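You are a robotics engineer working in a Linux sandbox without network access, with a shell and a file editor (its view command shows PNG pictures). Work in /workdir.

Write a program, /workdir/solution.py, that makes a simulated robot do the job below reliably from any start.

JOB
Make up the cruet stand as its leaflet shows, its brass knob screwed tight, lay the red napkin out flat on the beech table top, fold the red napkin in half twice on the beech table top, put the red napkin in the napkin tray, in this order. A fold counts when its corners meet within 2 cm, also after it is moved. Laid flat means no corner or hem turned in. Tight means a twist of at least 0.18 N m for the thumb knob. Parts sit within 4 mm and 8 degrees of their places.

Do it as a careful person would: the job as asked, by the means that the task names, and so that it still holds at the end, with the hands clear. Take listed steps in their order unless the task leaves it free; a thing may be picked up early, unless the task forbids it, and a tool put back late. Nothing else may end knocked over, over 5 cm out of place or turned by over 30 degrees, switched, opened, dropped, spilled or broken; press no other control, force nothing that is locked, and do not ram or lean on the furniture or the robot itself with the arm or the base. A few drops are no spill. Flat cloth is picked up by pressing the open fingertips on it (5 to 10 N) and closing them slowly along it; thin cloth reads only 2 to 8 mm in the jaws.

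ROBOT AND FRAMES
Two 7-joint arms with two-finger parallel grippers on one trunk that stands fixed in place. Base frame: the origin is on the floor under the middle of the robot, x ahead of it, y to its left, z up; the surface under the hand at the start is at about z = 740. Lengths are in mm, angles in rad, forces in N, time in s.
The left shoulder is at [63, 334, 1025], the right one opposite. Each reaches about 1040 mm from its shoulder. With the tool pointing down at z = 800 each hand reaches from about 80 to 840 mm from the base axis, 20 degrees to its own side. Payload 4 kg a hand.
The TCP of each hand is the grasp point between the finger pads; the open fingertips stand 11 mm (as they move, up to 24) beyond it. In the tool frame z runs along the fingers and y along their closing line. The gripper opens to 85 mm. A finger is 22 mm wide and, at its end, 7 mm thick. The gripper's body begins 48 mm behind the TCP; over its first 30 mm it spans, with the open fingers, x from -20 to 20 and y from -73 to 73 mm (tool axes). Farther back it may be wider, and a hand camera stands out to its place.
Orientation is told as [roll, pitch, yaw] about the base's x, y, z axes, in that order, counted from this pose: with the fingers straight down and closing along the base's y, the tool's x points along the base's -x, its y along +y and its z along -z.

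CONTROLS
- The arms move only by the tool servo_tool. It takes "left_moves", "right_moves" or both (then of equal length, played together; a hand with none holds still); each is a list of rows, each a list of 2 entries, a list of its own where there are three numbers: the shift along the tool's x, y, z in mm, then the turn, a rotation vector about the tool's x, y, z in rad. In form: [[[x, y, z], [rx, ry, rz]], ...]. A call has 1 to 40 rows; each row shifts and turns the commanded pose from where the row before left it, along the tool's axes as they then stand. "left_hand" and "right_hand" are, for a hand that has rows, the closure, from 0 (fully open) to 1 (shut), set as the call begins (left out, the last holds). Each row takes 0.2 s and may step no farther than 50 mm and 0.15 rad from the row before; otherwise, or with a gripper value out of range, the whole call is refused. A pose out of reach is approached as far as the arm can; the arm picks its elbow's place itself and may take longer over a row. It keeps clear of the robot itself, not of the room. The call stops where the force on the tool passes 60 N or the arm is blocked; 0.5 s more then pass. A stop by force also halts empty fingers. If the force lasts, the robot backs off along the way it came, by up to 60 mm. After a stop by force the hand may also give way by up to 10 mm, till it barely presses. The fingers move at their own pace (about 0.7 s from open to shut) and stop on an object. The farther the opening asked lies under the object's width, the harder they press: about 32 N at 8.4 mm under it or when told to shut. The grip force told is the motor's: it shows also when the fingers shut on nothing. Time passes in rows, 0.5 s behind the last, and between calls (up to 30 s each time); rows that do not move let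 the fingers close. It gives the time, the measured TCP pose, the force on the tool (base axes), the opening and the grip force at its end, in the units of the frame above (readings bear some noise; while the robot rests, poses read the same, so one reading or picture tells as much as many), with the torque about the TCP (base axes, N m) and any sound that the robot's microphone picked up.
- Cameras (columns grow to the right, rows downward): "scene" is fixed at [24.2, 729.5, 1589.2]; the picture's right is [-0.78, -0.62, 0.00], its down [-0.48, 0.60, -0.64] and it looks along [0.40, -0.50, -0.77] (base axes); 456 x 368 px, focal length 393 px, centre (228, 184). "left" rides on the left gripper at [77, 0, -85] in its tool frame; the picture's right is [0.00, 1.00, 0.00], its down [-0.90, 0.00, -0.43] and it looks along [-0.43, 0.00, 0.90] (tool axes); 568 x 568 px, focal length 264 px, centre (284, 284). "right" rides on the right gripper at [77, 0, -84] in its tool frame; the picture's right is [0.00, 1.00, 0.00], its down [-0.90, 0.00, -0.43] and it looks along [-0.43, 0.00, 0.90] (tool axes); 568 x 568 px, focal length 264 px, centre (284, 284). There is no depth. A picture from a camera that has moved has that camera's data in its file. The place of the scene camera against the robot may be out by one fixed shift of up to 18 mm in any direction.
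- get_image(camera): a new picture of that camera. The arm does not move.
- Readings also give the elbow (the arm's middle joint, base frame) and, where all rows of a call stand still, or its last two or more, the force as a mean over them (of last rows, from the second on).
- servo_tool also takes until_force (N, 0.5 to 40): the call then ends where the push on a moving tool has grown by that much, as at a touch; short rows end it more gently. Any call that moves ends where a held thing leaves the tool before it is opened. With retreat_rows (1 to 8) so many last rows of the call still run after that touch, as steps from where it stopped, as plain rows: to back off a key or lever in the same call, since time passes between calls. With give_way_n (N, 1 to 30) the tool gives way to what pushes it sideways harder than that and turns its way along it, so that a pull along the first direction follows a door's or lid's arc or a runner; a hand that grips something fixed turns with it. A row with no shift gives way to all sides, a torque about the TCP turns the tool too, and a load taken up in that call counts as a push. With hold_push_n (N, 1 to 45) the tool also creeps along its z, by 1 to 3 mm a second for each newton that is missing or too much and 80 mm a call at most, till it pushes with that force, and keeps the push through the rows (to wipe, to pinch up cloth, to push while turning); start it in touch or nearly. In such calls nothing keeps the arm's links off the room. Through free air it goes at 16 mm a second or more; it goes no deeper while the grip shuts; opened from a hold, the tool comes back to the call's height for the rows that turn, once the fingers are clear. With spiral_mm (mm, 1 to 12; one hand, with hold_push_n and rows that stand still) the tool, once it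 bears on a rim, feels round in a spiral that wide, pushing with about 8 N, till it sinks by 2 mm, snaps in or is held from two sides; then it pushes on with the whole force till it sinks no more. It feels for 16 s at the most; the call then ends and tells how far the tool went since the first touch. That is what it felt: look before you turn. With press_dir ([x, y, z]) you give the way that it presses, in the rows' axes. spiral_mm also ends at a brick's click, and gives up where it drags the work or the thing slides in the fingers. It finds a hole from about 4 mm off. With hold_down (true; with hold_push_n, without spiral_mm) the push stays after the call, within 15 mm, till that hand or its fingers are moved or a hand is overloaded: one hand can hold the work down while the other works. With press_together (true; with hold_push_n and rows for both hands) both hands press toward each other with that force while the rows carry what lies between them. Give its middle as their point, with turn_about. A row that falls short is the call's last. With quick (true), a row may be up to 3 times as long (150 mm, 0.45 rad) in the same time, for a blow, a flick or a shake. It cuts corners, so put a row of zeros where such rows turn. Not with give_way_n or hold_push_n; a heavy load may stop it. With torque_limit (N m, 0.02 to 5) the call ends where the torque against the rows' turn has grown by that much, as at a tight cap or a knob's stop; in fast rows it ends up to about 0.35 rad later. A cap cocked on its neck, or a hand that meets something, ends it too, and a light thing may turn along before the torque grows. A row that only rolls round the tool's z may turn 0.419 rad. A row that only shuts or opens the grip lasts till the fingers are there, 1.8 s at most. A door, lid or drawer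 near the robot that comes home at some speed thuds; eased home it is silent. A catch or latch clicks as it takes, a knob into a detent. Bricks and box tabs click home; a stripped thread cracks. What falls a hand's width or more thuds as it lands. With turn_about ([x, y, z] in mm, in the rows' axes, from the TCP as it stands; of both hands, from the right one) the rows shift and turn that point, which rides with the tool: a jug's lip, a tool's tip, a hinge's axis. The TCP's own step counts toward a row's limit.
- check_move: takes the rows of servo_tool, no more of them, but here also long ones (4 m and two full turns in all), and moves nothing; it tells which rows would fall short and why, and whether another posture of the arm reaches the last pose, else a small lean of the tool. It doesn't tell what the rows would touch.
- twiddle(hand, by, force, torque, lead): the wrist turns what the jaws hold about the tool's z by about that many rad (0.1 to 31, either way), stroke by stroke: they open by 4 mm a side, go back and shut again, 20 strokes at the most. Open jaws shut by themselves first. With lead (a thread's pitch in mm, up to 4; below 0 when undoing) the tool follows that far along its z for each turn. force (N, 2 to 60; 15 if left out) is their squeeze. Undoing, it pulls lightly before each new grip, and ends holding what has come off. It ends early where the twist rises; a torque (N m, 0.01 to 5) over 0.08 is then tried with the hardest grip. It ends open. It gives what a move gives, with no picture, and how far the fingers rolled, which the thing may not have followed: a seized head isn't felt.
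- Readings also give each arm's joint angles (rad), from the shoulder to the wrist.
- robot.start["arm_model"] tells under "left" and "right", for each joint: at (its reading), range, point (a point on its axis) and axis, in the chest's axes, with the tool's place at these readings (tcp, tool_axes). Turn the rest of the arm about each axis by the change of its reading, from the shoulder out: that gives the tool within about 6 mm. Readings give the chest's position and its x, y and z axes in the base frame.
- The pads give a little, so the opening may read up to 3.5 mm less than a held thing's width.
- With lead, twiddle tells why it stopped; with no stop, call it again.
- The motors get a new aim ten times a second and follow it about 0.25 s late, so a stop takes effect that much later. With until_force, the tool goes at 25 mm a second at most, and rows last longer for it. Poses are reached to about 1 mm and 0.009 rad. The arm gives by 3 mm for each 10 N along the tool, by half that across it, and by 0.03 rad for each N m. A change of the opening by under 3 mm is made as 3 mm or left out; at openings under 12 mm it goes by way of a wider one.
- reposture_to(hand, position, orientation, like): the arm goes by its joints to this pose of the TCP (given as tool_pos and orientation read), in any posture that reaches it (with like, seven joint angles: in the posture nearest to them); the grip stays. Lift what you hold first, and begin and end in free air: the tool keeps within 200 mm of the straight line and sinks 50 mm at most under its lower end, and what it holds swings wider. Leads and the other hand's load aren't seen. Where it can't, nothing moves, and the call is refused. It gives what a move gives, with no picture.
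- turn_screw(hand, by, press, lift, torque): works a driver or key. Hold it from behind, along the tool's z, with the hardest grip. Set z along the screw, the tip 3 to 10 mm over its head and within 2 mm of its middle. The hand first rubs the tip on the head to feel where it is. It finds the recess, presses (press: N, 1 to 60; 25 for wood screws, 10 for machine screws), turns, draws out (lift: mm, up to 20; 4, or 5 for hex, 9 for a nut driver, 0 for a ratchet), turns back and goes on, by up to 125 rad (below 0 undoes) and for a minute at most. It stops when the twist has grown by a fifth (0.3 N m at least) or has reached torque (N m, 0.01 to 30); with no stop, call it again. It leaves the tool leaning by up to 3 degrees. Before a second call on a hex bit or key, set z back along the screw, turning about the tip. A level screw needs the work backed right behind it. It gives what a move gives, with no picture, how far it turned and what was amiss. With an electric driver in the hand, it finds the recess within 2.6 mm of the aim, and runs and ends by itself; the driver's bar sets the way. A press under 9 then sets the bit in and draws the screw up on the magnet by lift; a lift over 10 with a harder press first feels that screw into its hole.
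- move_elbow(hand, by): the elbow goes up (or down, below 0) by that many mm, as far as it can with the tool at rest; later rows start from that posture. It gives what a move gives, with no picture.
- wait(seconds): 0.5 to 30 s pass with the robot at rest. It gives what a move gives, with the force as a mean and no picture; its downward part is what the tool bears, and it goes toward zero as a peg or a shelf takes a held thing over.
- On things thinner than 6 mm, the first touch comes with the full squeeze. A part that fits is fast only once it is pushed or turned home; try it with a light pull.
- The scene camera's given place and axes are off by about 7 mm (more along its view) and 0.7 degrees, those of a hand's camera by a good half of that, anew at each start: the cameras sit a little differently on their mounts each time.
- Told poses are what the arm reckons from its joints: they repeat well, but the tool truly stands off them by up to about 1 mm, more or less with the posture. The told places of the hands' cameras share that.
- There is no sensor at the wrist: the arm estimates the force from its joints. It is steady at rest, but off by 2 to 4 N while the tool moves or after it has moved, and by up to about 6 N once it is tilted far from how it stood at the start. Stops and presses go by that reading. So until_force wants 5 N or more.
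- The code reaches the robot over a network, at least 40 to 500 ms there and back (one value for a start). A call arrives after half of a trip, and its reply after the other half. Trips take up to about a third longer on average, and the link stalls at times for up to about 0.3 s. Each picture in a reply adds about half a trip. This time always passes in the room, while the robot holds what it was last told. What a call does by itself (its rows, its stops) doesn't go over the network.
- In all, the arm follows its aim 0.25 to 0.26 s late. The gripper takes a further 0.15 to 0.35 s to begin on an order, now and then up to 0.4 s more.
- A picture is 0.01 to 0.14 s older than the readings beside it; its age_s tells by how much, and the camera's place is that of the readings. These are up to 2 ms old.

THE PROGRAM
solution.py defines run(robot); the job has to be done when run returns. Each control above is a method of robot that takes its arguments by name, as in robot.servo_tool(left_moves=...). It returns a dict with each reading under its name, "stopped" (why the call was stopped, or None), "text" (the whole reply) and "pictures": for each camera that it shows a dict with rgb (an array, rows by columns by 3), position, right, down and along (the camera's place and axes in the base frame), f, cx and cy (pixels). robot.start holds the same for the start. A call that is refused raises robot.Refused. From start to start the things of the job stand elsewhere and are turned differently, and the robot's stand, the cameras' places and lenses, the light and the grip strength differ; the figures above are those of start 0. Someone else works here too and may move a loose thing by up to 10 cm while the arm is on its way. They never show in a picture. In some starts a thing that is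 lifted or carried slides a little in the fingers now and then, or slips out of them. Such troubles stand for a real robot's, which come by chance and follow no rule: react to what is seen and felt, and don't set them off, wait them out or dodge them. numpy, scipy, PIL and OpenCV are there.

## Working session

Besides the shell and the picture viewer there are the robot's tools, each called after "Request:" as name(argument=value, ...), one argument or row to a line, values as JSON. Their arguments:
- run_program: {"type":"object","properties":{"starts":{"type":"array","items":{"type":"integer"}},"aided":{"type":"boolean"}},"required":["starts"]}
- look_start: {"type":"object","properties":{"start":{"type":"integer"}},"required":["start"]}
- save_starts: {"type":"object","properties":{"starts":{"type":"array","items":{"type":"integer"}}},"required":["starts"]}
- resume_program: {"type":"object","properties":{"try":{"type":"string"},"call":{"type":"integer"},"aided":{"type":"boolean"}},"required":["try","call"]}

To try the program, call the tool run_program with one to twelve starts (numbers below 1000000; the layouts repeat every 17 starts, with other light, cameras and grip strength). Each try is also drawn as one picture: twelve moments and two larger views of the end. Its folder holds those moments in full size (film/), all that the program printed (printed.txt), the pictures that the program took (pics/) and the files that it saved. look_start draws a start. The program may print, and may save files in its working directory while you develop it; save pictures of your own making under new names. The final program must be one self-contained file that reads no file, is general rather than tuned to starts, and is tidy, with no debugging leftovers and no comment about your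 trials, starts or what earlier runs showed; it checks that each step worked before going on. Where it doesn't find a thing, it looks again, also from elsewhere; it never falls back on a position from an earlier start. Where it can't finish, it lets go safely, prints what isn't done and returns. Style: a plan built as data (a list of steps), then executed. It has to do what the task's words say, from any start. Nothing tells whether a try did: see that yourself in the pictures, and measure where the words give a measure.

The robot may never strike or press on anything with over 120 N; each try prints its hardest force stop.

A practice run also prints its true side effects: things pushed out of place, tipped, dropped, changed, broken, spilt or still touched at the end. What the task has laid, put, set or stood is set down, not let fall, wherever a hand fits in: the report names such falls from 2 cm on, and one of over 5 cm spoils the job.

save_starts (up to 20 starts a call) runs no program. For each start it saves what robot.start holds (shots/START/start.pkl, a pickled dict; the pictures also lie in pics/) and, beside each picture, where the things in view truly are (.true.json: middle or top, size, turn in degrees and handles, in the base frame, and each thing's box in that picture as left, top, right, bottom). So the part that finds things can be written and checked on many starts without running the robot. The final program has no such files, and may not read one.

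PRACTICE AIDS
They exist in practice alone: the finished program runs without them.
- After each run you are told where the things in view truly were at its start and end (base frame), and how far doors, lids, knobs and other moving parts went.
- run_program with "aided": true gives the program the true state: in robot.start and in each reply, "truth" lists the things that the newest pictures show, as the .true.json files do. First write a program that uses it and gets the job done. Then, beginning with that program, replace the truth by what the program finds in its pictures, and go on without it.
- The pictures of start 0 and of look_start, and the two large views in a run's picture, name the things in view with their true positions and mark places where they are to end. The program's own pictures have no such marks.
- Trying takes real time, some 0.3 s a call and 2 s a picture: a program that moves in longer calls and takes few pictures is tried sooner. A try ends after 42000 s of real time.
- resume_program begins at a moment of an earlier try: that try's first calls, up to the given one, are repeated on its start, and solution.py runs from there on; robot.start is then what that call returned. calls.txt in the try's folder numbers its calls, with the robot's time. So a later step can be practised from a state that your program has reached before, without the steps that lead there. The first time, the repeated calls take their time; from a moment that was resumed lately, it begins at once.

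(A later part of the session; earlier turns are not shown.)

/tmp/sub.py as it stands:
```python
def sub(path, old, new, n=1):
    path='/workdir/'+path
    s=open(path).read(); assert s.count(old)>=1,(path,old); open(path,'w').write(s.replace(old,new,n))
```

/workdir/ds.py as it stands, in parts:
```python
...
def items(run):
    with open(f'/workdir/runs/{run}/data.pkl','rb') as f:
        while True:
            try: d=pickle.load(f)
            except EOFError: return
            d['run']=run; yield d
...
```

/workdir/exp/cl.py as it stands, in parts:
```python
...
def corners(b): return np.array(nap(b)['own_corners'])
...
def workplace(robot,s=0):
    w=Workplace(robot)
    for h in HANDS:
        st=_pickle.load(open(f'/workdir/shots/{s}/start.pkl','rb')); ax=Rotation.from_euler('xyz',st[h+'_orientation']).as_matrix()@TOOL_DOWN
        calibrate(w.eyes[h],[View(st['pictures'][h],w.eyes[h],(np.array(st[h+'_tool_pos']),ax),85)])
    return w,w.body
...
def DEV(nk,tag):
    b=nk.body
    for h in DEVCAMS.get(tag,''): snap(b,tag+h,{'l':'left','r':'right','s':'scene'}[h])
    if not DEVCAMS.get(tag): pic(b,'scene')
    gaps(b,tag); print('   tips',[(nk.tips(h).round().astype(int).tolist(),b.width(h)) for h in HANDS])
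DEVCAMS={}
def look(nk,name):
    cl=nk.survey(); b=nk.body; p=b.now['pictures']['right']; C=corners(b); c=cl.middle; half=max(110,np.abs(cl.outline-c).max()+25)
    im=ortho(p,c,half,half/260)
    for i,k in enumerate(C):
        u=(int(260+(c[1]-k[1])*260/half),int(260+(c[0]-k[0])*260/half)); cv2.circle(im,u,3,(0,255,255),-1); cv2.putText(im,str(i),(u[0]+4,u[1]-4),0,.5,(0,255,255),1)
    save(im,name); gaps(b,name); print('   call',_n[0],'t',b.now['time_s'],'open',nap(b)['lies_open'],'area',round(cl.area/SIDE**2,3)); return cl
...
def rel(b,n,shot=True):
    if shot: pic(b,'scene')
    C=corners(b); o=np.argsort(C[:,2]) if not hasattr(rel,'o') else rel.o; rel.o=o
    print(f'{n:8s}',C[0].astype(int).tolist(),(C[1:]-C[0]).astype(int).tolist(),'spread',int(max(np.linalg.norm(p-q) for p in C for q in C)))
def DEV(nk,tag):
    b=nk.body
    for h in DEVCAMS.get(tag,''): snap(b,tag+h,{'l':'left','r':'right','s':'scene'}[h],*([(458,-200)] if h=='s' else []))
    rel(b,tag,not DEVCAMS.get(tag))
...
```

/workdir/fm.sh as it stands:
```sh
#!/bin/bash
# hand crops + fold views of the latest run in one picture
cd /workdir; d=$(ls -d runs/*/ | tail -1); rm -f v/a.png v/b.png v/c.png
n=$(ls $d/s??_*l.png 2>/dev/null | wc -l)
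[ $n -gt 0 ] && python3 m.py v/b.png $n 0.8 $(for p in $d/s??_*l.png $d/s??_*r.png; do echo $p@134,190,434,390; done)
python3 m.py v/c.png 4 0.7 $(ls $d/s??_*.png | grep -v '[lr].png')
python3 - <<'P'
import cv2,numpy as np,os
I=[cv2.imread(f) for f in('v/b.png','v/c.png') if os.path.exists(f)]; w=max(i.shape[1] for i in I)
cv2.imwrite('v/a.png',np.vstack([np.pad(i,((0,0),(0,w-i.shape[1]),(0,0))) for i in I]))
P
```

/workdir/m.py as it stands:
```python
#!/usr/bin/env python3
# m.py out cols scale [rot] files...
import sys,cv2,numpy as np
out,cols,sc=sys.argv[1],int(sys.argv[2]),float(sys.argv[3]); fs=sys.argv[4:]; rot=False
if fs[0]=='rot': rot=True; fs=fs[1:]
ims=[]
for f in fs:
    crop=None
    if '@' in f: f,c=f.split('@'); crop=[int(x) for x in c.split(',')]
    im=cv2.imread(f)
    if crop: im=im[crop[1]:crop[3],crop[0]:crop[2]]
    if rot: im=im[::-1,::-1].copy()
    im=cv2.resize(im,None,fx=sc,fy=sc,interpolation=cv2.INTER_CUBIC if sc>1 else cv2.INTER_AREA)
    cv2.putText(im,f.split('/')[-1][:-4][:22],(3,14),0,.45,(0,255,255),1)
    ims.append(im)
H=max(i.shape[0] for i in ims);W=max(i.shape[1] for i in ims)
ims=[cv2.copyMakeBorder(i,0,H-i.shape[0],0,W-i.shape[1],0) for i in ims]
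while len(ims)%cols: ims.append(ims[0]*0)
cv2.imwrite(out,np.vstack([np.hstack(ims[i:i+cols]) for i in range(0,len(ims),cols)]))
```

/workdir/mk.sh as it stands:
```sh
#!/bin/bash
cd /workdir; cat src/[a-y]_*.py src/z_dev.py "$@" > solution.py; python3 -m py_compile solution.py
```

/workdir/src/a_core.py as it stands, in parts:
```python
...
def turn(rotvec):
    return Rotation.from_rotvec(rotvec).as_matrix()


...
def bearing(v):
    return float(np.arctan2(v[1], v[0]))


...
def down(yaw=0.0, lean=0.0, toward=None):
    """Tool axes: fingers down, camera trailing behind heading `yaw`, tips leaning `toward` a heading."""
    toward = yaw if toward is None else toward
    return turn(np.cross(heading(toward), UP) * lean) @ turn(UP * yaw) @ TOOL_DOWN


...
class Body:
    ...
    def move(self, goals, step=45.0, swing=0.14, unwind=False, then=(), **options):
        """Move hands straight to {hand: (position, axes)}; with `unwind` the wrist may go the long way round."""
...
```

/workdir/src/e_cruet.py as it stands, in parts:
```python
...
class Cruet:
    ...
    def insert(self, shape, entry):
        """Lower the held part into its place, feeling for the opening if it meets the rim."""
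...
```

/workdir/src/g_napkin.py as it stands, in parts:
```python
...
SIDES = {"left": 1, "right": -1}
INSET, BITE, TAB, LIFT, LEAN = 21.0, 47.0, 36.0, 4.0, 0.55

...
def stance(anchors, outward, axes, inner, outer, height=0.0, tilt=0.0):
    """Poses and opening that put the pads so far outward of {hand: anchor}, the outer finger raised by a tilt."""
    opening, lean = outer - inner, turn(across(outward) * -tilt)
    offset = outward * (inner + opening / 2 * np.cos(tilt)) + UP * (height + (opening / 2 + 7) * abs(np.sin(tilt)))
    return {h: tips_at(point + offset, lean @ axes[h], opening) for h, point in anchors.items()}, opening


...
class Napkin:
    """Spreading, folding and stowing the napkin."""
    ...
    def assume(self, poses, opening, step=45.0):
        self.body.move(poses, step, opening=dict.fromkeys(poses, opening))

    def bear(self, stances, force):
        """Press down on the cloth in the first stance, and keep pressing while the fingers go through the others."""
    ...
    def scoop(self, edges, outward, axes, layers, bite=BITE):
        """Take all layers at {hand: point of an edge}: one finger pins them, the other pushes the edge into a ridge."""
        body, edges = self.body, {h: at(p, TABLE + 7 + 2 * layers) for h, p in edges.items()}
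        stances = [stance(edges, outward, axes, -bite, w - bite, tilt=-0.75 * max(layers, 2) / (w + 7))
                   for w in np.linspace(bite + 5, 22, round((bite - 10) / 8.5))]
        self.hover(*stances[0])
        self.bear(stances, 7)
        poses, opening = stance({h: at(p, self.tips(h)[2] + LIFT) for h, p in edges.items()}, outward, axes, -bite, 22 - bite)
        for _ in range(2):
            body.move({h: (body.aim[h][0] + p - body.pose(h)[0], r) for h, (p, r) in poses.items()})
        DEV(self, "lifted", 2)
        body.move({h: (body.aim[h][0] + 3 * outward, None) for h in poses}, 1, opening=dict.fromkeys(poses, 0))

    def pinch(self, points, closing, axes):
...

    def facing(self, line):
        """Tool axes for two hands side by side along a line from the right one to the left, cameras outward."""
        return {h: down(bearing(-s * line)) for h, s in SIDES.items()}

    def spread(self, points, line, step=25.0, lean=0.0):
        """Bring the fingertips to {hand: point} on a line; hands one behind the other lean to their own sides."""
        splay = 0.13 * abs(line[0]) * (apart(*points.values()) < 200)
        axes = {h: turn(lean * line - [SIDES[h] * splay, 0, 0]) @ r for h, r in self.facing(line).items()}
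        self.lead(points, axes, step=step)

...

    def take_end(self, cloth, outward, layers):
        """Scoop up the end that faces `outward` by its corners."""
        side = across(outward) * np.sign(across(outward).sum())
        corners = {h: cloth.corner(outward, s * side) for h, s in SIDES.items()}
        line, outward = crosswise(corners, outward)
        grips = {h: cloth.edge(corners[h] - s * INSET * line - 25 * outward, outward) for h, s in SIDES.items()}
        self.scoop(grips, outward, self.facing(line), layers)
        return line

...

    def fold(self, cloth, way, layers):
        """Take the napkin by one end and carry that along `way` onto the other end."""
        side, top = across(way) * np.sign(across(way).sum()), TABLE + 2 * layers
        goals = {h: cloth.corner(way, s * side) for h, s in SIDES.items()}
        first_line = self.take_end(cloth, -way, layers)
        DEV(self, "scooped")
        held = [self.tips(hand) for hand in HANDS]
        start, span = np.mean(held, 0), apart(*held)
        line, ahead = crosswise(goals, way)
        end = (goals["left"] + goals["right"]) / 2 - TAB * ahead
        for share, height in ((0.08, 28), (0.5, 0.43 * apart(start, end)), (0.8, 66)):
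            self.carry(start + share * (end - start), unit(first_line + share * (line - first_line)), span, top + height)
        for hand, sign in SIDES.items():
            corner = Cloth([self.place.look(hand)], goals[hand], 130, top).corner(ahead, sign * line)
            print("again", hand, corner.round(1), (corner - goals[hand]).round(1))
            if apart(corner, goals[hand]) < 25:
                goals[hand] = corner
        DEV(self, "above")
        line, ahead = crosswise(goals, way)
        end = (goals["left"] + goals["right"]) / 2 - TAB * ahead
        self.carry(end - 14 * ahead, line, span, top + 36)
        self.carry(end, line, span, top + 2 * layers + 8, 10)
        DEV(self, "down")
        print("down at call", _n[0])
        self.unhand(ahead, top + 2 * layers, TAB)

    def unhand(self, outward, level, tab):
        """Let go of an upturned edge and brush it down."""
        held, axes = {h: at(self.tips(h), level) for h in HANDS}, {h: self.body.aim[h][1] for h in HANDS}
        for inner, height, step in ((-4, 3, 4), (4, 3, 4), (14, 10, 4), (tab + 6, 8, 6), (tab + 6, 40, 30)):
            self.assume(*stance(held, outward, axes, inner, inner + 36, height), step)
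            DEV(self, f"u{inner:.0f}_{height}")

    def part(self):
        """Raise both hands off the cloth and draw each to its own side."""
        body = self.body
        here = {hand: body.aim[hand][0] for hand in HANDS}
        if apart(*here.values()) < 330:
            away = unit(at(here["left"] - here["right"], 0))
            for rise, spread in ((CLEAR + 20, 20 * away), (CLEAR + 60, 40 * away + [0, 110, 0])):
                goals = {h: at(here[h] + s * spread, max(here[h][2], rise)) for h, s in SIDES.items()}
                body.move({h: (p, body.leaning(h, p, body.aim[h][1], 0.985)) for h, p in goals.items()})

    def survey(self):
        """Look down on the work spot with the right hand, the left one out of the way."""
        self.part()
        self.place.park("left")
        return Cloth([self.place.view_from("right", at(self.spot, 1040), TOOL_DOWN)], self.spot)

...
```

```bash
cd /workdir
python3 - <<'E'
import sys; sys.path.insert(0,'/tmp')
from sub import sub
p='src/g_napkin.py'
sub(p,'''        for inner, height, step in ((-4, 3, 4), (4, 3, 4), (14, 10, 4), (tab + 6, 8, 6), (tab + 6, 40, 30)):
            self.assume(*stance(held, outward, axes, inner, inner + 36, height), step)
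            DEV(self, f"u{inner:.0f}_{height}")
''','''        for inner, opening, height, step in ((-6, 36, 3, 4), (4, 36, 3, 4), (14, 36, 10, 4), (tab + 2, 24, 8, 6),
                                             (tab, 24, 34, 30), (-24, 24, 34, 30), (-24, 24, 6, 30)):
            self.assume(*stance(held, outward, axes, inner, inner + opening, height), step)
            DEV(self, f"u{inner:.0f}_{height}", 1 if height == 8 else 2)
        self.bear([stance(held, outward, axes, -24, outer) for outer in (0, 12, 24, 36, 46)], 6)
        self.assume(*stance(held, outward, axes, -24, 46, 60))
''')
sub(p,'''    def take_end(self, cloth, outward, layers):''','''    def take_end(self, cloth, outward, layers, insets):''')
sub(p,'corners[h] - s * INSET * line - 25','corners[h] - s * insets[h] * line - 25')
sub(p,'''    def fold(self, cloth, way, layers):''','''    def fold(self, cloth, way, layers, insets, shift):''')
sub(p,'self.take_end(cloth, -way, layers)','self.take_end(cloth, -way, layers, insets)')
s=open(p).read()
s=s.replace('''end = (goals["left"] + goals["right"]) / 2 - TAB * ahead''','''end = (goals["left"] + goals["right"] + (insets["right"] - insets["left"]) * line) / 2 - TAB * ahead + shift''')
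s=s.replace("splay = 0.13 * abs","splay = 0.17 * abs").replace("21.0, 47.0, 36.0, 4.0","21.0, 45.0, 39.0, 4.0")
s=s.replace("self.scoop(grips, outward, self.facing(line), layers)","self.scoop(grips, outward, self.facing(line, 0.08 * (layers > 1)), layers)")
s=s.replace('''    def facing(self, line):''','''    def facing(self, line, splay=0.0):''').replace("return {h: down(bearing(-s * line)) for h, s in SIDES.items()}","return {h: turn([-s * splay, 0, 0]) @ down(bearing(-s * line)) for h, s in SIDES.items()}")
s=s.replace("self.facing(line, 0.08 * (layers > 1))","self.facing(line)")
open(p,'w').write(s)
E
grep -n "def facing" -A4 src/g_napkin.py; grep -n "robot itself\|blocked\|falls short" runs/06[0-5]*/log.txt | cut -c1-50,250-420 | head -5
```

```text
98:    def facing(self, line, splay=0.0):
99-        """Tool axes for two hands side by side along a line from the right one to the left, cameras outward."""
100-        return {h: turn([-s * splay, 0, 0]) @ down(bearing(-s * line)) for h, s in SIDES.items()}
101-
102-    def spread(self, points, line, step=25.0, lean=0.0):
runs/061_start0/log.txt:45:#45 507.1 servo L5 [592): the arm was blocked (forearm on the other ar [13s] {'the right forearm leant on something, up to 51 N': '', 'hardest press of base, trunk or arm so far': '45 N', 'stops
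```

```bash
cd /workdir && python3 - <<'E'
p='src/g_napkin.py'; s=open(p).read()
s=s.replace("splay = 0.17 * abs","splay = 0.13 * abs").replace('def facing(self, line, splay=0.0):','def facing(self, line):').replace("turn([-s * splay, 0, 0]) @ down(bearing(-s * line))","down(bearing(-s * line))")
open(p,'w').write(s)
E
cat > exp/h4.py <<'E'
DEVCAMS.update({'scooped':'lr','down':'lr'})
def run(robot):
    w,b=workplace(robot); nk=Napkin(w); X,Y=np.eye(3)[:2]
    nk.spot=np.array([480.,110,741]); cl=nk.survey(); print(corners(b).astype(int).tolist())
    nk.fold(cl,-X,1,dict(left=21,right=21),6*Y)
    nk.spot=np.array([420.,110,741]); cl=look(nk,'fold1')
    nk.fold(cl,Y,2,dict(left=12,right=35),-6*Y)
    nk.spot=np.array([420.,150,741]); cl=look(nk,'fold2'); rel(b,'end',False)
E
./mk.sh exp/cl.py exp/h4.py
```

```text
(no output)
```

Request:
resume_program(
  try="060_start0",
  call=173,
  aided=true,
)

```text
start 0: the program ran to its end; ended at 563 s after 95 calls; force stops 0; side effects: none; picture: runs/084_start0/film.png
truly, at the start (base frame, mm): cruet stand middle [625.0, 358.0, 803.0], turned -108.0 degrees; handle post middle [487.0, 543.0, 796.0], turned -90.0 degrees; salt shaker middle [344.0, 370.0, 778.0], turned -42.0 degrees; pepper shaker middle [376.0, 288.0, 778.0], turned 62.0 degrees; sesame oil cruet middle [481.0, 378.0, 784.0], turned -110.0 degrees; rice vinegar cruet middle [376.0, 443.0, 784.0], turned -11.0 degrees; thumb knob middle [441.0, 585.0, 751.0], turned -153.0 degrees; red napkin middle [765.0, -213.0, 770.0], its own corners [[749.0, -84.0, 759.0], [663.0, -251.0, 756.0], [801.0, -341.0, 757.0], [862.0, -172.0, 757.0]], 32% lying open; beech table top top [648.0, 100.0, 740.0], turned -90.0 degrees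; napkin tray top [458.0, -220.0, 745.0], turned -90.0 degrees; napkin tray middle [458.0, -220.0, 754.0], turned -90.0 degrees; peg board middle [457.0, 543.0, 755.0], turned -90.0 degrees; leaflet middle [848.0, 332.0, 873.0], turned -89.0 degrees
truly, at the end (base frame, mm): cruet stand middle [625.0, 358.0, 803.0], turned -108.0 degrees; handle post middle [487.0, 543.0, 796.0], turned -90.0 degrees; salt shaker middle [344.0, 370.0, 778.0], turned -42.0 degrees; pepper shaker middle [335.0, 536.0, 778.0], turned 61.0 degrees; sesame oil cruet middle [481.0, 378.0, 784.0], turned -110.0 degrees; rice vinegar cruet middle [376.0, 443.0, 784.0], turned -11.0 degrees; thumb knob middle [441.0, 585.0, 751.0], turned -153.0 degrees; red napkin middle [390.0, 222.0, 744.0], its own corners [[311.0, 277.0, 742.0], [314.0, 283.0, 742.0], [300.0, 266.0, 758.0], [297.0, 294.0, 740.0]], 29% lying open; beech table top top [648.0, 100.0, 740.0], turned -90.0 degrees; napkin tray top [458.0, -220.0, 745.0], turned -90.0 degrees; peg board middle [457.0, 543.0, 755.0], turned -90.0 degrees
[[643, 271, 741], [328, 265, 748], [323, -37, 741], [641, -44, 741]]
scooped  [[610, 268, 744], [330, 268, 748], [324, -39, 741], [613, -31, 760]]
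   tips [([610, 251, 743], 2.0), ([609, -26, 742], 7.9)]
again left [323.8 268.3 742. ] [-0.7  6.1  1. ]
again right [323.  -38.7 742. ] [-1.6 -1.6  1. ]
above    [[413, 273, 810], [330, 268, 748], [324, -39, 741], [416, -27, 827]]
down     [[363, 277, 754], [329, 270, 749], [324, -38, 741], [365, -24, 771]]
   tips [([362, 259, 752], 2.0), ([361, -18, 752], 7.9)]
down at call 31
u41_8    [[338, 275, 756], [330, 270, 750], [324, -38, 741], [329, -32, 753]]
fold1    [[329, 275, 749], [326, 272, 749], [314, -37, 741], [313, -35, 748]] gaps [4, 7, 310, 309, 312, 307]
   call 51 t 496.1 open 0.5 area 0.476
(left the tool)
scooped  [[323, 266, 750], [326, 271, 749], [318, -8, 741], [323, -16, 749]]
   tips [([462, -29, 744], 2.3), ([356, -9, 745], 2.6)]
again left [469.  258.6 744. ] [-9.1 -6.6  3. ]
again right [324.3 273.  744. ] [ 0.3 -6.   3. ]
above    [[323, 267, 751], [326, 272, 749], [317, 183, 809], [324, 173, 815]]
down     [323, 271, 751] [[4, 5, -2], [-11, -46, 5], [-4, -56, 11]] spread 62
   tips [([459, 214, 757], 2.3), ([351, 226, 759], 2.6)]
down at call 76
u41_8    [321, 272, 742] [[3, 5, 0], [-12, -2, 11], [-11, 19, -1]] spread 24
fold2    [[311, 277, 742], [314, 283, 742], [300, 266, 758], [297, 294, 740]] gaps [6, 33, 22, 27, 22, 20]
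   call 95 t 562.8 open 0.29 area 0.259
end      [311, 277, 742] [[3, 6, 0], [-11, -11, 16], [-14, 17, -2]] spread 33
```

```bash
cd /workdir && ./fm.sh
```

```text
(no output)
```

View /workdir/v/a.png

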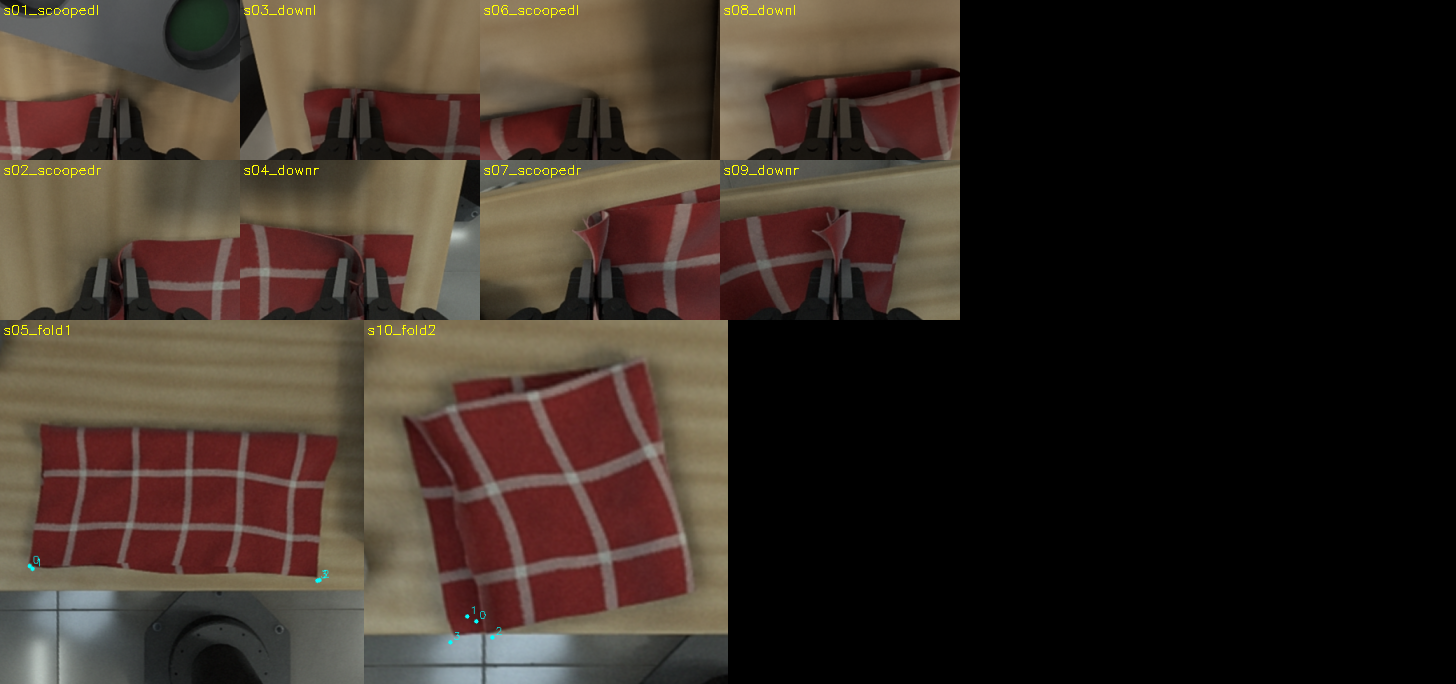

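```bash
cd /workdir
python3 - <<'E'
import sys; sys.path.insert(0,'/tmp')
from sub import sub
p='src/g_napkin.py'
s=open(p).read()
a=s.index('        for inner, opening, height, step in ((-6'); b=s.index('    def part(self')
s=s[:a]+'''        for inner, height, step in ((-6, 4, 4), (4, 4, 4), (14, 11, 4), (tab - 14, 12, 5), (tab - 4, 3, 4)):
            self.assume(*stance(held, outward, axes, inner, inner + 36, height), step)
            DEV(self, f"u{inner:.0f}_{height}", 1 if height == 3 else 2)
        self.bear([stance(held, outward, axes, inner, inner + 36)], 8)
        DEV(self, "pressed")
        self.assume(*stance(held, outward, axes, inner, inner + 36, 60))

'''+s[b:]
open(p,'w').write(s)
sub(p,'''        body.move({h: (body.aim[h][0] + 3 * outward, None) for h in poses}, 1, opening=dict.fromkeys(poses, 0))
''','''        for opening in (13, 0):
            body.move({h: (body.aim[h][0] - 4.5 * outward, None) for h in poses}, 1.5, opening=dict.fromkeys(poses, opening))
''')
sub(p,"21.0, 45.0, 39.0, 4.0","21.0, 44.0, 41.0, 4.0")
E
sed -i 's/6\*Y)/10*Y)/; s/left=12,right=35),-10\*Y/left=21,right=22),-6*Y/' exp/h4.py; cat exp/h4.py | tail -5
./mk.sh exp/cl.py exp/h4.py
```

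```text
    nk.spot=np.array([480.,110,741]); cl=nk.survey(); print(corners(b).astype(int).tolist())
    nk.fold(cl,-X,1,dict(left=21,right=21),10*Y)
    nk.spot=np.array([420.,110,741]); cl=look(nk,'fold1')
    nk.fold(cl,Y,2,dict(left=21,right=22),-6*Y)
    nk.spot=np.array([420.,150,741]); cl=look(nk,'fold2'); rel(b,'end',False)
```

Request:
resume_program(
  try="060_start0",
  call=173,
  aided=true,
)

```text
start 0: the program ran to its end; ended at 545 s after 87 calls; force stops 0; side effects: none; picture: runs/085_start0/film.png
truly, at the start (base frame, mm): cruet stand middle [625.0, 358.0, 803.0], turned -108.0 degrees; handle post middle [487.0, 543.0, 796.0], turned -90.0 degrees; salt shaker middle [344.0, 370.0, 778.0], turned -42.0 degrees; pepper shaker middle [376.0, 288.0, 778.0], turned 62.0 degrees; sesame oil cruet middle [481.0, 378.0, 784.0], turned -110.0 degrees; rice vinegar cruet middle [376.0, 443.0, 784.0], turned -11.0 degrees; thumb knob middle [441.0, 585.0, 751.0], turned -153.0 degrees; red napkin middle [765.0, -213.0, 770.0], its own corners [[749.0, -84.0, 759.0], [663.0, -251.0, 756.0], [801.0, -341.0, 757.0], [862.0, -172.0, 757.0]], 32% lying open; beech table top top [648.0, 100.0, 740.0], turned -90.0 degrees; napkin tray top [458.0, -220.0, 745.0], turned -90.0 degrees; napkin tray middle [458.0, -220.0, 754.0], turned -90.0 degrees; peg board middle [457.0, 543.0, 755.0], turned -90.0 degrees; leaflet middle [848.0, 332.0, 873.0], turned -89.0 degrees
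truly, at the end (base frame, mm): cruet stand middle [625.0, 358.0, 803.0], turned -108.0 degrees; handle post middle [487.0, 543.0, 796.0], turned -90.0 degrees; salt shaker middle [344.0, 370.0, 778.0], turned -42.0 degrees; pepper shaker middle [335.0, 536.0, 778.0], turned 61.0 degrees; sesame oil cruet middle [481.0, 378.0, 784.0], turned -110.0 degrees; rice vinegar cruet middle [376.0, 443.0, 784.0], turned -11.0 degrees; thumb knob middle [441.0, 585.0, 751.0], turned -153.0 degrees; red napkin middle [401.0, 216.0, 747.0], its own corners [[328.0, 282.0, 745.0], [326.0, 274.0, 742.0], [337.0, 255.0, 757.0], [314.0, 272.0, 764.0]], 24% lying open; beech table top top [648.0, 100.0, 740.0], turned -90.0 degrees; napkin tray top [458.0, -220.0, 745.0], turned -90.0 degrees; peg board middle [457.0, 543.0, 755.0], turned -90.0 degrees
[[643, 271, 741], [328, 265, 748], [323, -37, 741], [641, -44, 741]]
scooped  [[600, 268, 742], [328, 265, 748], [321, -38, 741], [601, -36, 741]]
   tips [([599, 252, 743], 2.0), ([600, -23, 742], 2.0)]
again left [323.8 265.7 742. ] [-2.3  3.9  1. ]
again right [319.6 -37.2 742. ] [-5.8 -0.7  1. ]
above    [[413, 276, 806], [328, 265, 748], [321, -38, 741], [413, -30, 807]]
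down     [[364, 278, 751], [331, 266, 750], [321, -39, 741], [361, -27, 750]]
   tips [([363, 262, 752], 2.0), ([361, -14, 752], 2.0)]
down at call 30
u37_3    [[345, 266, 754], [329, 270, 744], [321, -39, 741], [319, -30, 754]]
pressed  [[343, 265, 754], [330, 271, 740], [321, -38, 740], [314, -31, 745]]
fold1    [[343, 271, 756], [331, 270, 749], [321, -39, 741], [318, -31, 753]] gaps [13, 14, 303, 309, 311, 301]
   call 46 t 486.5 open 0.49 area 0.478
(left the tool)
scooped  [[345, 267, 756], [335, 267, 749], [332, 4, 742], [323, -2, 761]]
   tips [([457, -19, 746], 2.0), ([348, 1, 745], 2.3)]
again left [483.7 257.5 744. ] [ 1.1 -9.   3. ]
again right [333.1 277.7 744. ] [ 2.5 -0.8  3. ]
above    [[345, 269, 756], [335, 267, 749], [333, 185, 807], [324, 177, 825]]
down     [341, 270, 756] [[-8, -2, -8], [-8, -40, -2], [-18, -48, 16]] spread 53
   tips [([458, 212, 756], 2.0), ([349, 228, 757], 2.3)]
down at call 73
u37_3    [331, 280, 741] [[-3, -5, -1], [9, -20, 2], [-13, -22, 13]] spread 28
pressed  [330, 281, 741] [[-3, -6, -1], [10, -20, 2], [-4, -11, 15]] spread 22
fold2    [[328, 282, 745], [326, 274, 742], [337, 255, 757], [314, 272, 764]] gaps [8, 29, 25, 26, 30, 25]
   call 87 t 544.3 open 0.24 area 0.221
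end      [328, 282, 745] [[-2, -8, -3], [9, -27, 12], [-14, -10, 19]] spread 30
```

```bash
cd /workdir && ./fm.sh
```

```text
(no output)
```

View /workdir/v/a.png

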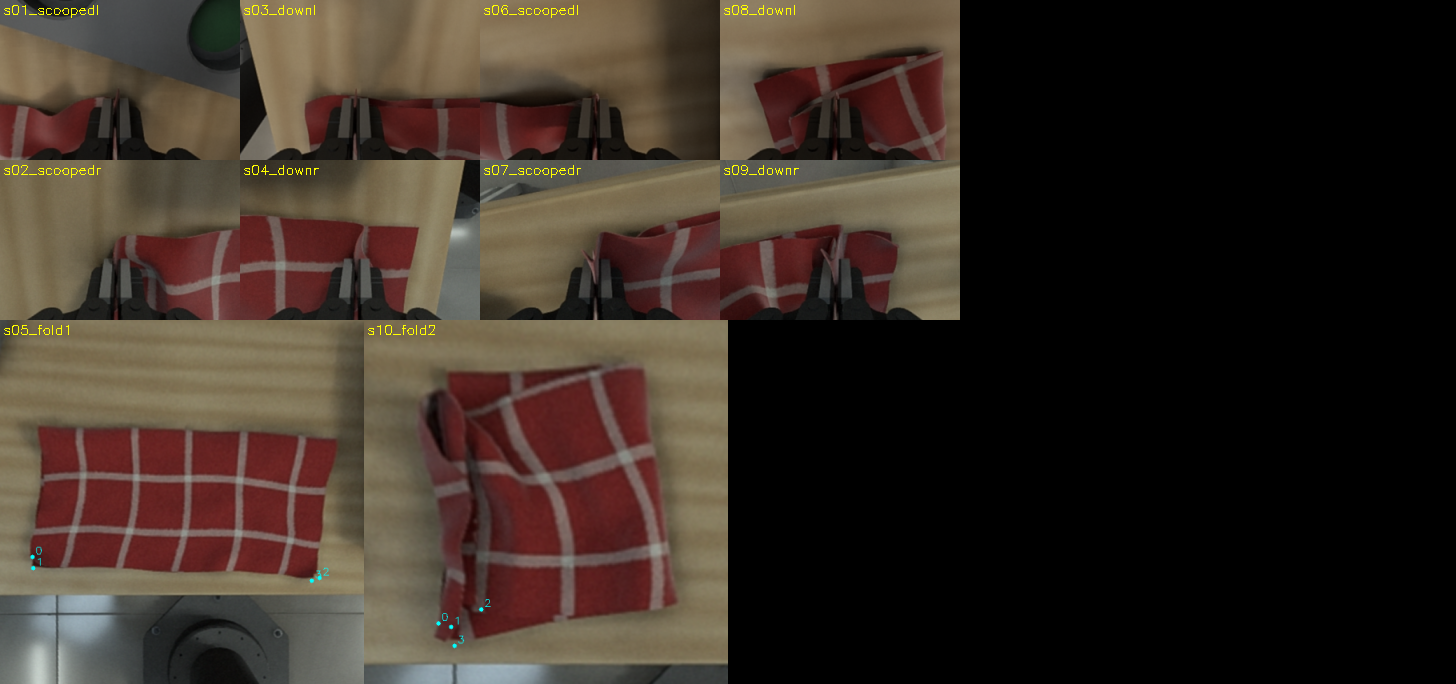

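```bash
cd /workdir; wc -l src/*.py exp/cl.py exp/h4.py; cat src/a_core.py
```

```text
   259 src/a_core.py
   219 src/b_vision.py
   378 src/c_things.py
    61 src/d_place.py
   493 src/e_cruet.py
    74 src/f_cloth.py
   206 src/g_napkin.py
    38 src/z_dev.py
   200 exp/cl.py
     8 exp/h4.py
  1936 total
"""Cruet stand and napkin: assemble the stand, then spread, fold and stow the napkin."""
import itertools

import cv2
import numpy as np
from scipy import ndimage, optimize
from scipy.spatial.transform import Rotation

HANDS = ("left", "right")
UP = np.array([0.0, 0.0, 1.0])
TOOL_DOWN = np.diag([-1.0, 1.0, -1.0])
STILL = [[0.0, 0.0, 0.0], [0.0, 0.0, 0.0]]
FULL_OPENING = 85.0


class Failed(Exception):
    """A step did not work out; the plan may try it again."""


class OutOfReach(Failed):
    """An arm fell short of a pose."""


# ---------------------------------------------------------------- geometry

def unit(v):
    v = np.asarray(v, float)
    return v / max(np.linalg.norm(v), 1e-9)


def turn(rotvec):
    return Rotation.from_rotvec(rotvec).as_matrix()


def rotvec_of(matrix):
    return Rotation.from_matrix(matrix).as_rotvec()


def wrap(angle):
    return (angle + np.pi) % (2 * np.pi) - np.pi


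def heading(angle):
    return np.array([np.cos(angle), np.sin(angle), 0.0])


def bearing(v):
    return float(np.arctan2(v[1], v[0]))


def at(xy, z):
    return np.array([xy[0], xy[1], z], float)


def apart(a, b):
    return float(np.hypot(a[0] - b[0], a[1] - b[1]))


def down(yaw=0.0, lean=0.0, toward=None):
    """Tool axes: fingers down, camera trailing behind heading `yaw`, tips leaning `toward` a heading."""
    toward = yaw if toward is None else toward
    return turn(np.cross(heading(toward), UP) * lean) @ turn(UP * yaw) @ TOOL_DOWN


def tip_reach(opening):
    """How far the fingertips stand beyond the TCP at this opening."""
    return float(np.interp(opening, [0, 20, 36, 50, 65, 85], [24.0, 23.8, 22.5, 20.5, 17.5, 11.0]))


# ---------------------------------------------------------------- arm model

class Arm:
    """Kinematics of one arm, to foresee what it reaches and how its wrist winds up."""

    def __init__(self, model, chest):
        self.zero = np.array(model["at"])
        self.limit = np.array(model["range"])
        self.points = np.array(model["point"]) + chest
        self.axes = np.array([unit(a) for a in model["axis"]])
        self.tcp = np.array(model["tcp"]) + chest
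        self.tool = Rotation.from_matrix(np.array(model["tool_axes"]).T).as_matrix()
        self.shoulder = self.points[1]

    def forward(self, q):
        spins = turn(self.axes * (q - self.zero)[:, None])
        rot, shift, points, axes = np.eye(3), np.zeros(3), [], []
        for spin, point, axis in zip(spins, self.points, self.axes):
            points.append(rot @ point + shift)
            axes.append(rot @ axis)
            shift = shift + rot @ (point - spin @ point)
            rot = rot @ spin
        return rot @ self.tcp + shift, rot @ self.tool, np.array(points), np.array(axes)

    def follow(self, q, poses):
        """Joint angles after tracking these poses with an endless last joint, and the worst miss in mm."""
        q, worst = np.array(q, float), 0.0
        low, high = self.limit[:6, 0] + 0.05, self.limit[:6, 1] - 0.05
        low[3] = 0.25
        for position, axes in poses:
            for _ in range(8):
                p, r, points, joints = self.forward(q)
                error = np.r_[(position - p) / 300, rotvec_of(axes @ r.T)]
                if np.linalg.norm(error) < 0.004:
                    break
                jac = np.vstack([np.cross(joints, p - points).T / 300, joints.T])
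                ease = np.r_[np.clip(np.minimum(q[:6] - low, high - q[:6]) / 0.3, 0.15, 1), 1]
                step = ease * (jac.T @ np.linalg.solve(jac * ease @ jac.T + 2e-3 * np.eye(6), error))
                q += step / max(1.0, np.abs(step).max() / 0.4)
                q[:6] = np.clip(q[:6], low, high)
            worst = max(worst, 300 * np.linalg.norm(error))
        return q, worst

    def stretch(self, position, axes):
        """Share of the arm's length that it takes to put the wrist behind this pose."""
        hand = np.linalg.norm(self.tcp - self.points[5])
        length = np.linalg.norm(self.points[3] - self.points[1]) + np.linalg.norm(self.points[5] - self.points[3])
        return np.linalg.norm(position - hand * axes[:, 2] - self.shoulder) / length


# ---------------------------------------------------------------- motion

def glide(start, end, count, spin=0):
    """Poses on the straight way from one pose to another, with `spin` more full turns of the wrist."""
    swing = rotvec_of(start[1].T @ end[1])
    return [(start[0] + (end[0] - start[0]) * t, start[1] @ turn(swing * t) @ turn(UP * 2 * np.pi * spin * t))
            for t in np.arange(1, count + 1) / count]


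def rows_along(start, path):
    """The servo rows that lead from a pose through these others."""
    return [[(r.T @ (position - p)).tolist(), rotvec_of(r.T @ axes).tolist()]
            for (p, r), (position, axes) in zip([start, *path], path)]


def rows_needed(start, end, step, spin=0, swing=0.14):
    twist = rotvec_of(start[1].T @ end[1])
    angle = np.hypot(np.linalg.norm(twist[:2]), twist[2] + 2 * np.pi * spin)
    if spin:
        angle += np.linalg.norm(twist[:2])
    return int(max(1, np.ceil(np.linalg.norm(end[0] - start[0]) / step), np.ceil(angle / swing)))


class Body:
    """The robot's two hands: readings, the poses last commanded, and moves in the base frame."""

    def __init__(self, robot):
        self.robot = robot
        self.now = dict(robot.start)
        chest = np.array(self.now["chest position"], float)
        self.arms = {h: Arm(robot.start["arm_model"][h], chest) for h in HANDS}
        self.aim = {h: self.pose(h) for h in HANDS}
        self.first_joints = {h: self.joints(h) for h in HANDS}

    def pose(self, hand):
        axes = Rotation.from_euler("xyz", self.now[hand + "_orientation"]).as_matrix() @ TOOL_DOWN
        return np.array(self.now[hand + "_tool_pos"], float), axes

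    def width(self, hand):
        return self.now[hand + "_grip_width"]

    def force(self, hand):
        return np.array(self.now[hand + "_wrist_force"], float)

    def joints(self, hand):
        return np.array(self.now[hand + "_joint angles"], float)

    def call(self, control, **arguments):
        try:
            reply = getattr(self.robot, control)(**arguments)
        except self.robot.Refused as refusal:
            raise Failed(f"{control} was refused: {refusal}") from refusal
        self.now.update(reply)
        return reply

    def play(self, paths, opening=None, **options):
        """Lead the hands through these poses, one a row. Tells whether an awaited touch ended the move."""
        for hand, width in (opening or {}).items():
            options[hand + "_hand"] = float(np.clip(1 - width / FULL_OPENING, 0, 1))
        total = len(next(iter(paths.values())))
        for first in range(0, total, 40):
            moves = {}
            for hand, path in paths.items():
                moves[hand + "_moves"] = rows_along(self.aim[hand], path[first:first + 40])
                self.aim[hand] = path[first:first + 40][-1]
            reply = self.call("servo_tool", **moves, **options)
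            stopped = reply["stopped"]
            for hand in paths:
                (p, r), (aim_p, aim_r) = self.pose(hand), self.aim[hand]
                miss = max(np.linalg.norm(p - aim_p), 100 * np.linalg.norm(rotvec_of(r.T @ aim_r)))
                if stopped or miss > 2.5:
                    self.aim[hand] = (p, r)
                if miss > 10 and not stopped and any(hand in key and "out of reach" in key for key in reply):
                    raise OutOfReach(f"the {hand} hand cannot reach {np.round(aim_p)}")
            if stopped and ("spiral_mm" in options or "until_force" in options and "changed by" in stopped):
                return True
            if stopped:
                raise Failed(stopped)
        return False

    def reaches(self, hand, poses):
        """Ask the robot whether the hand gets through these poses from where it is."""
        reply = self.robot.check_move(**{hand + "_moves": rows_along(self.aim[hand], poses)})
        return "fall short" not in reply["text"]

    def untangle(self, hand):
        """Bring an arm whose wrist is at its end back into its first posture, fingers down."""
        position = self.pose(hand)[0]
        self.call("reposture_to", hand=hand, position=at(position, max(position[2] + 60, 1000)).tolist(),
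                  orientation=[0, 0, 0], like=self.first_joints[hand].tolist())
        self.aim[hand] = self.pose(hand)

    def foresee(self, hand, poses):
        """Joint angles and worst miss if the hand went through these poses by the short way."""
        way, last = [], self.aim[hand]
        for pose in poses:
            way += glide(last, pose, rows_needed(last, pose, 80, swing=0.35))
            last = pose
        return self.arms[hand].follow(self.joints(hand), way)

    def move(self, goals, step=45.0, swing=0.14, unwind=False, then=(), **options):
        """Move hands straight to {hand: (position, axes)}; with `unwind` the wrist may go the long way round."""
        goals = {h: (np.array(p, float), self.aim[h][1] if r is None else r) for h, (p, r) in goals.items()}
        spins = dict.fromkeys(goals, 0)
        if unwind:
            for hand, goal in goals.items():
                joints = np.array([self.foresee(hand, [goal, *then][:n + 1])[0] for n in range(len(then) + 1)])
                winding = joints[:, 6] + 0.85 * joints[:, 4]
                middle = (winding.max() + winding.min()) / 2
                if np.abs(joints[:, 6]).max() > 2.6 and abs(middle) > np.pi + 0.2:
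                    arm = self.arms[hand]
                    spins[hand] = -int(np.sign(middle) * np.sign(arm.axes[6] @ arm.tool[:, 2]))
        count = max(rows_needed(self.aim[h], g, step, spins[h], swing) for h, g in goals.items())
        return self.play({h: glide(self.aim[h], g, count, spins[h]) for h, g in goals.items()}, **options)

    def go(self, hand, position, axes=None, opening=None, **options):
        opening = None if opening is None else {hand: opening}
        return self.move({hand: (position, axes)}, opening=opening, **options)

    def shift(self, hand, by, **options):
        return self.go(hand, self.aim[hand][0] + np.array(by, float), **options)

    def jaws(self, hand, opening, rows=1, **options):
        return self.play({hand: [self.aim[hand]] * rows}, {hand: opening}, **options)

    def leaning(self, hand, position, axes, most=0.97):
        """These axes, with the fingers leaned away from the shoulder as far as it takes to reach a position."""
        arm = self.arms[hand]
        hinge = np.cross(heading(bearing(position - arm.shoulder)), UP)
        leaned = [turn(hinge * lean) @ axes for lean in np.arange(0, 0.9, 0.04)]
        return next((r for r in leaned if arm.stretch(position, r) < most), leaned[-1])

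    def settle(self, hand, position, axes, within=0.6):
        """Trim the commanded pose till the measured one is where it should be."""
        for _ in range(4):
            p, r = self.pose(hand)
            if np.linalg.norm(position - p) < within and np.linalg.norm(rotvec_of(r.T @ axes)) < 0.008:
                break
            aim_p, aim_r = self.aim[hand]
            self.go(hand, aim_p + 0.8 * (position - p), turn(0.8 * rotvec_of(axes @ r.T)) @ aim_r)
```

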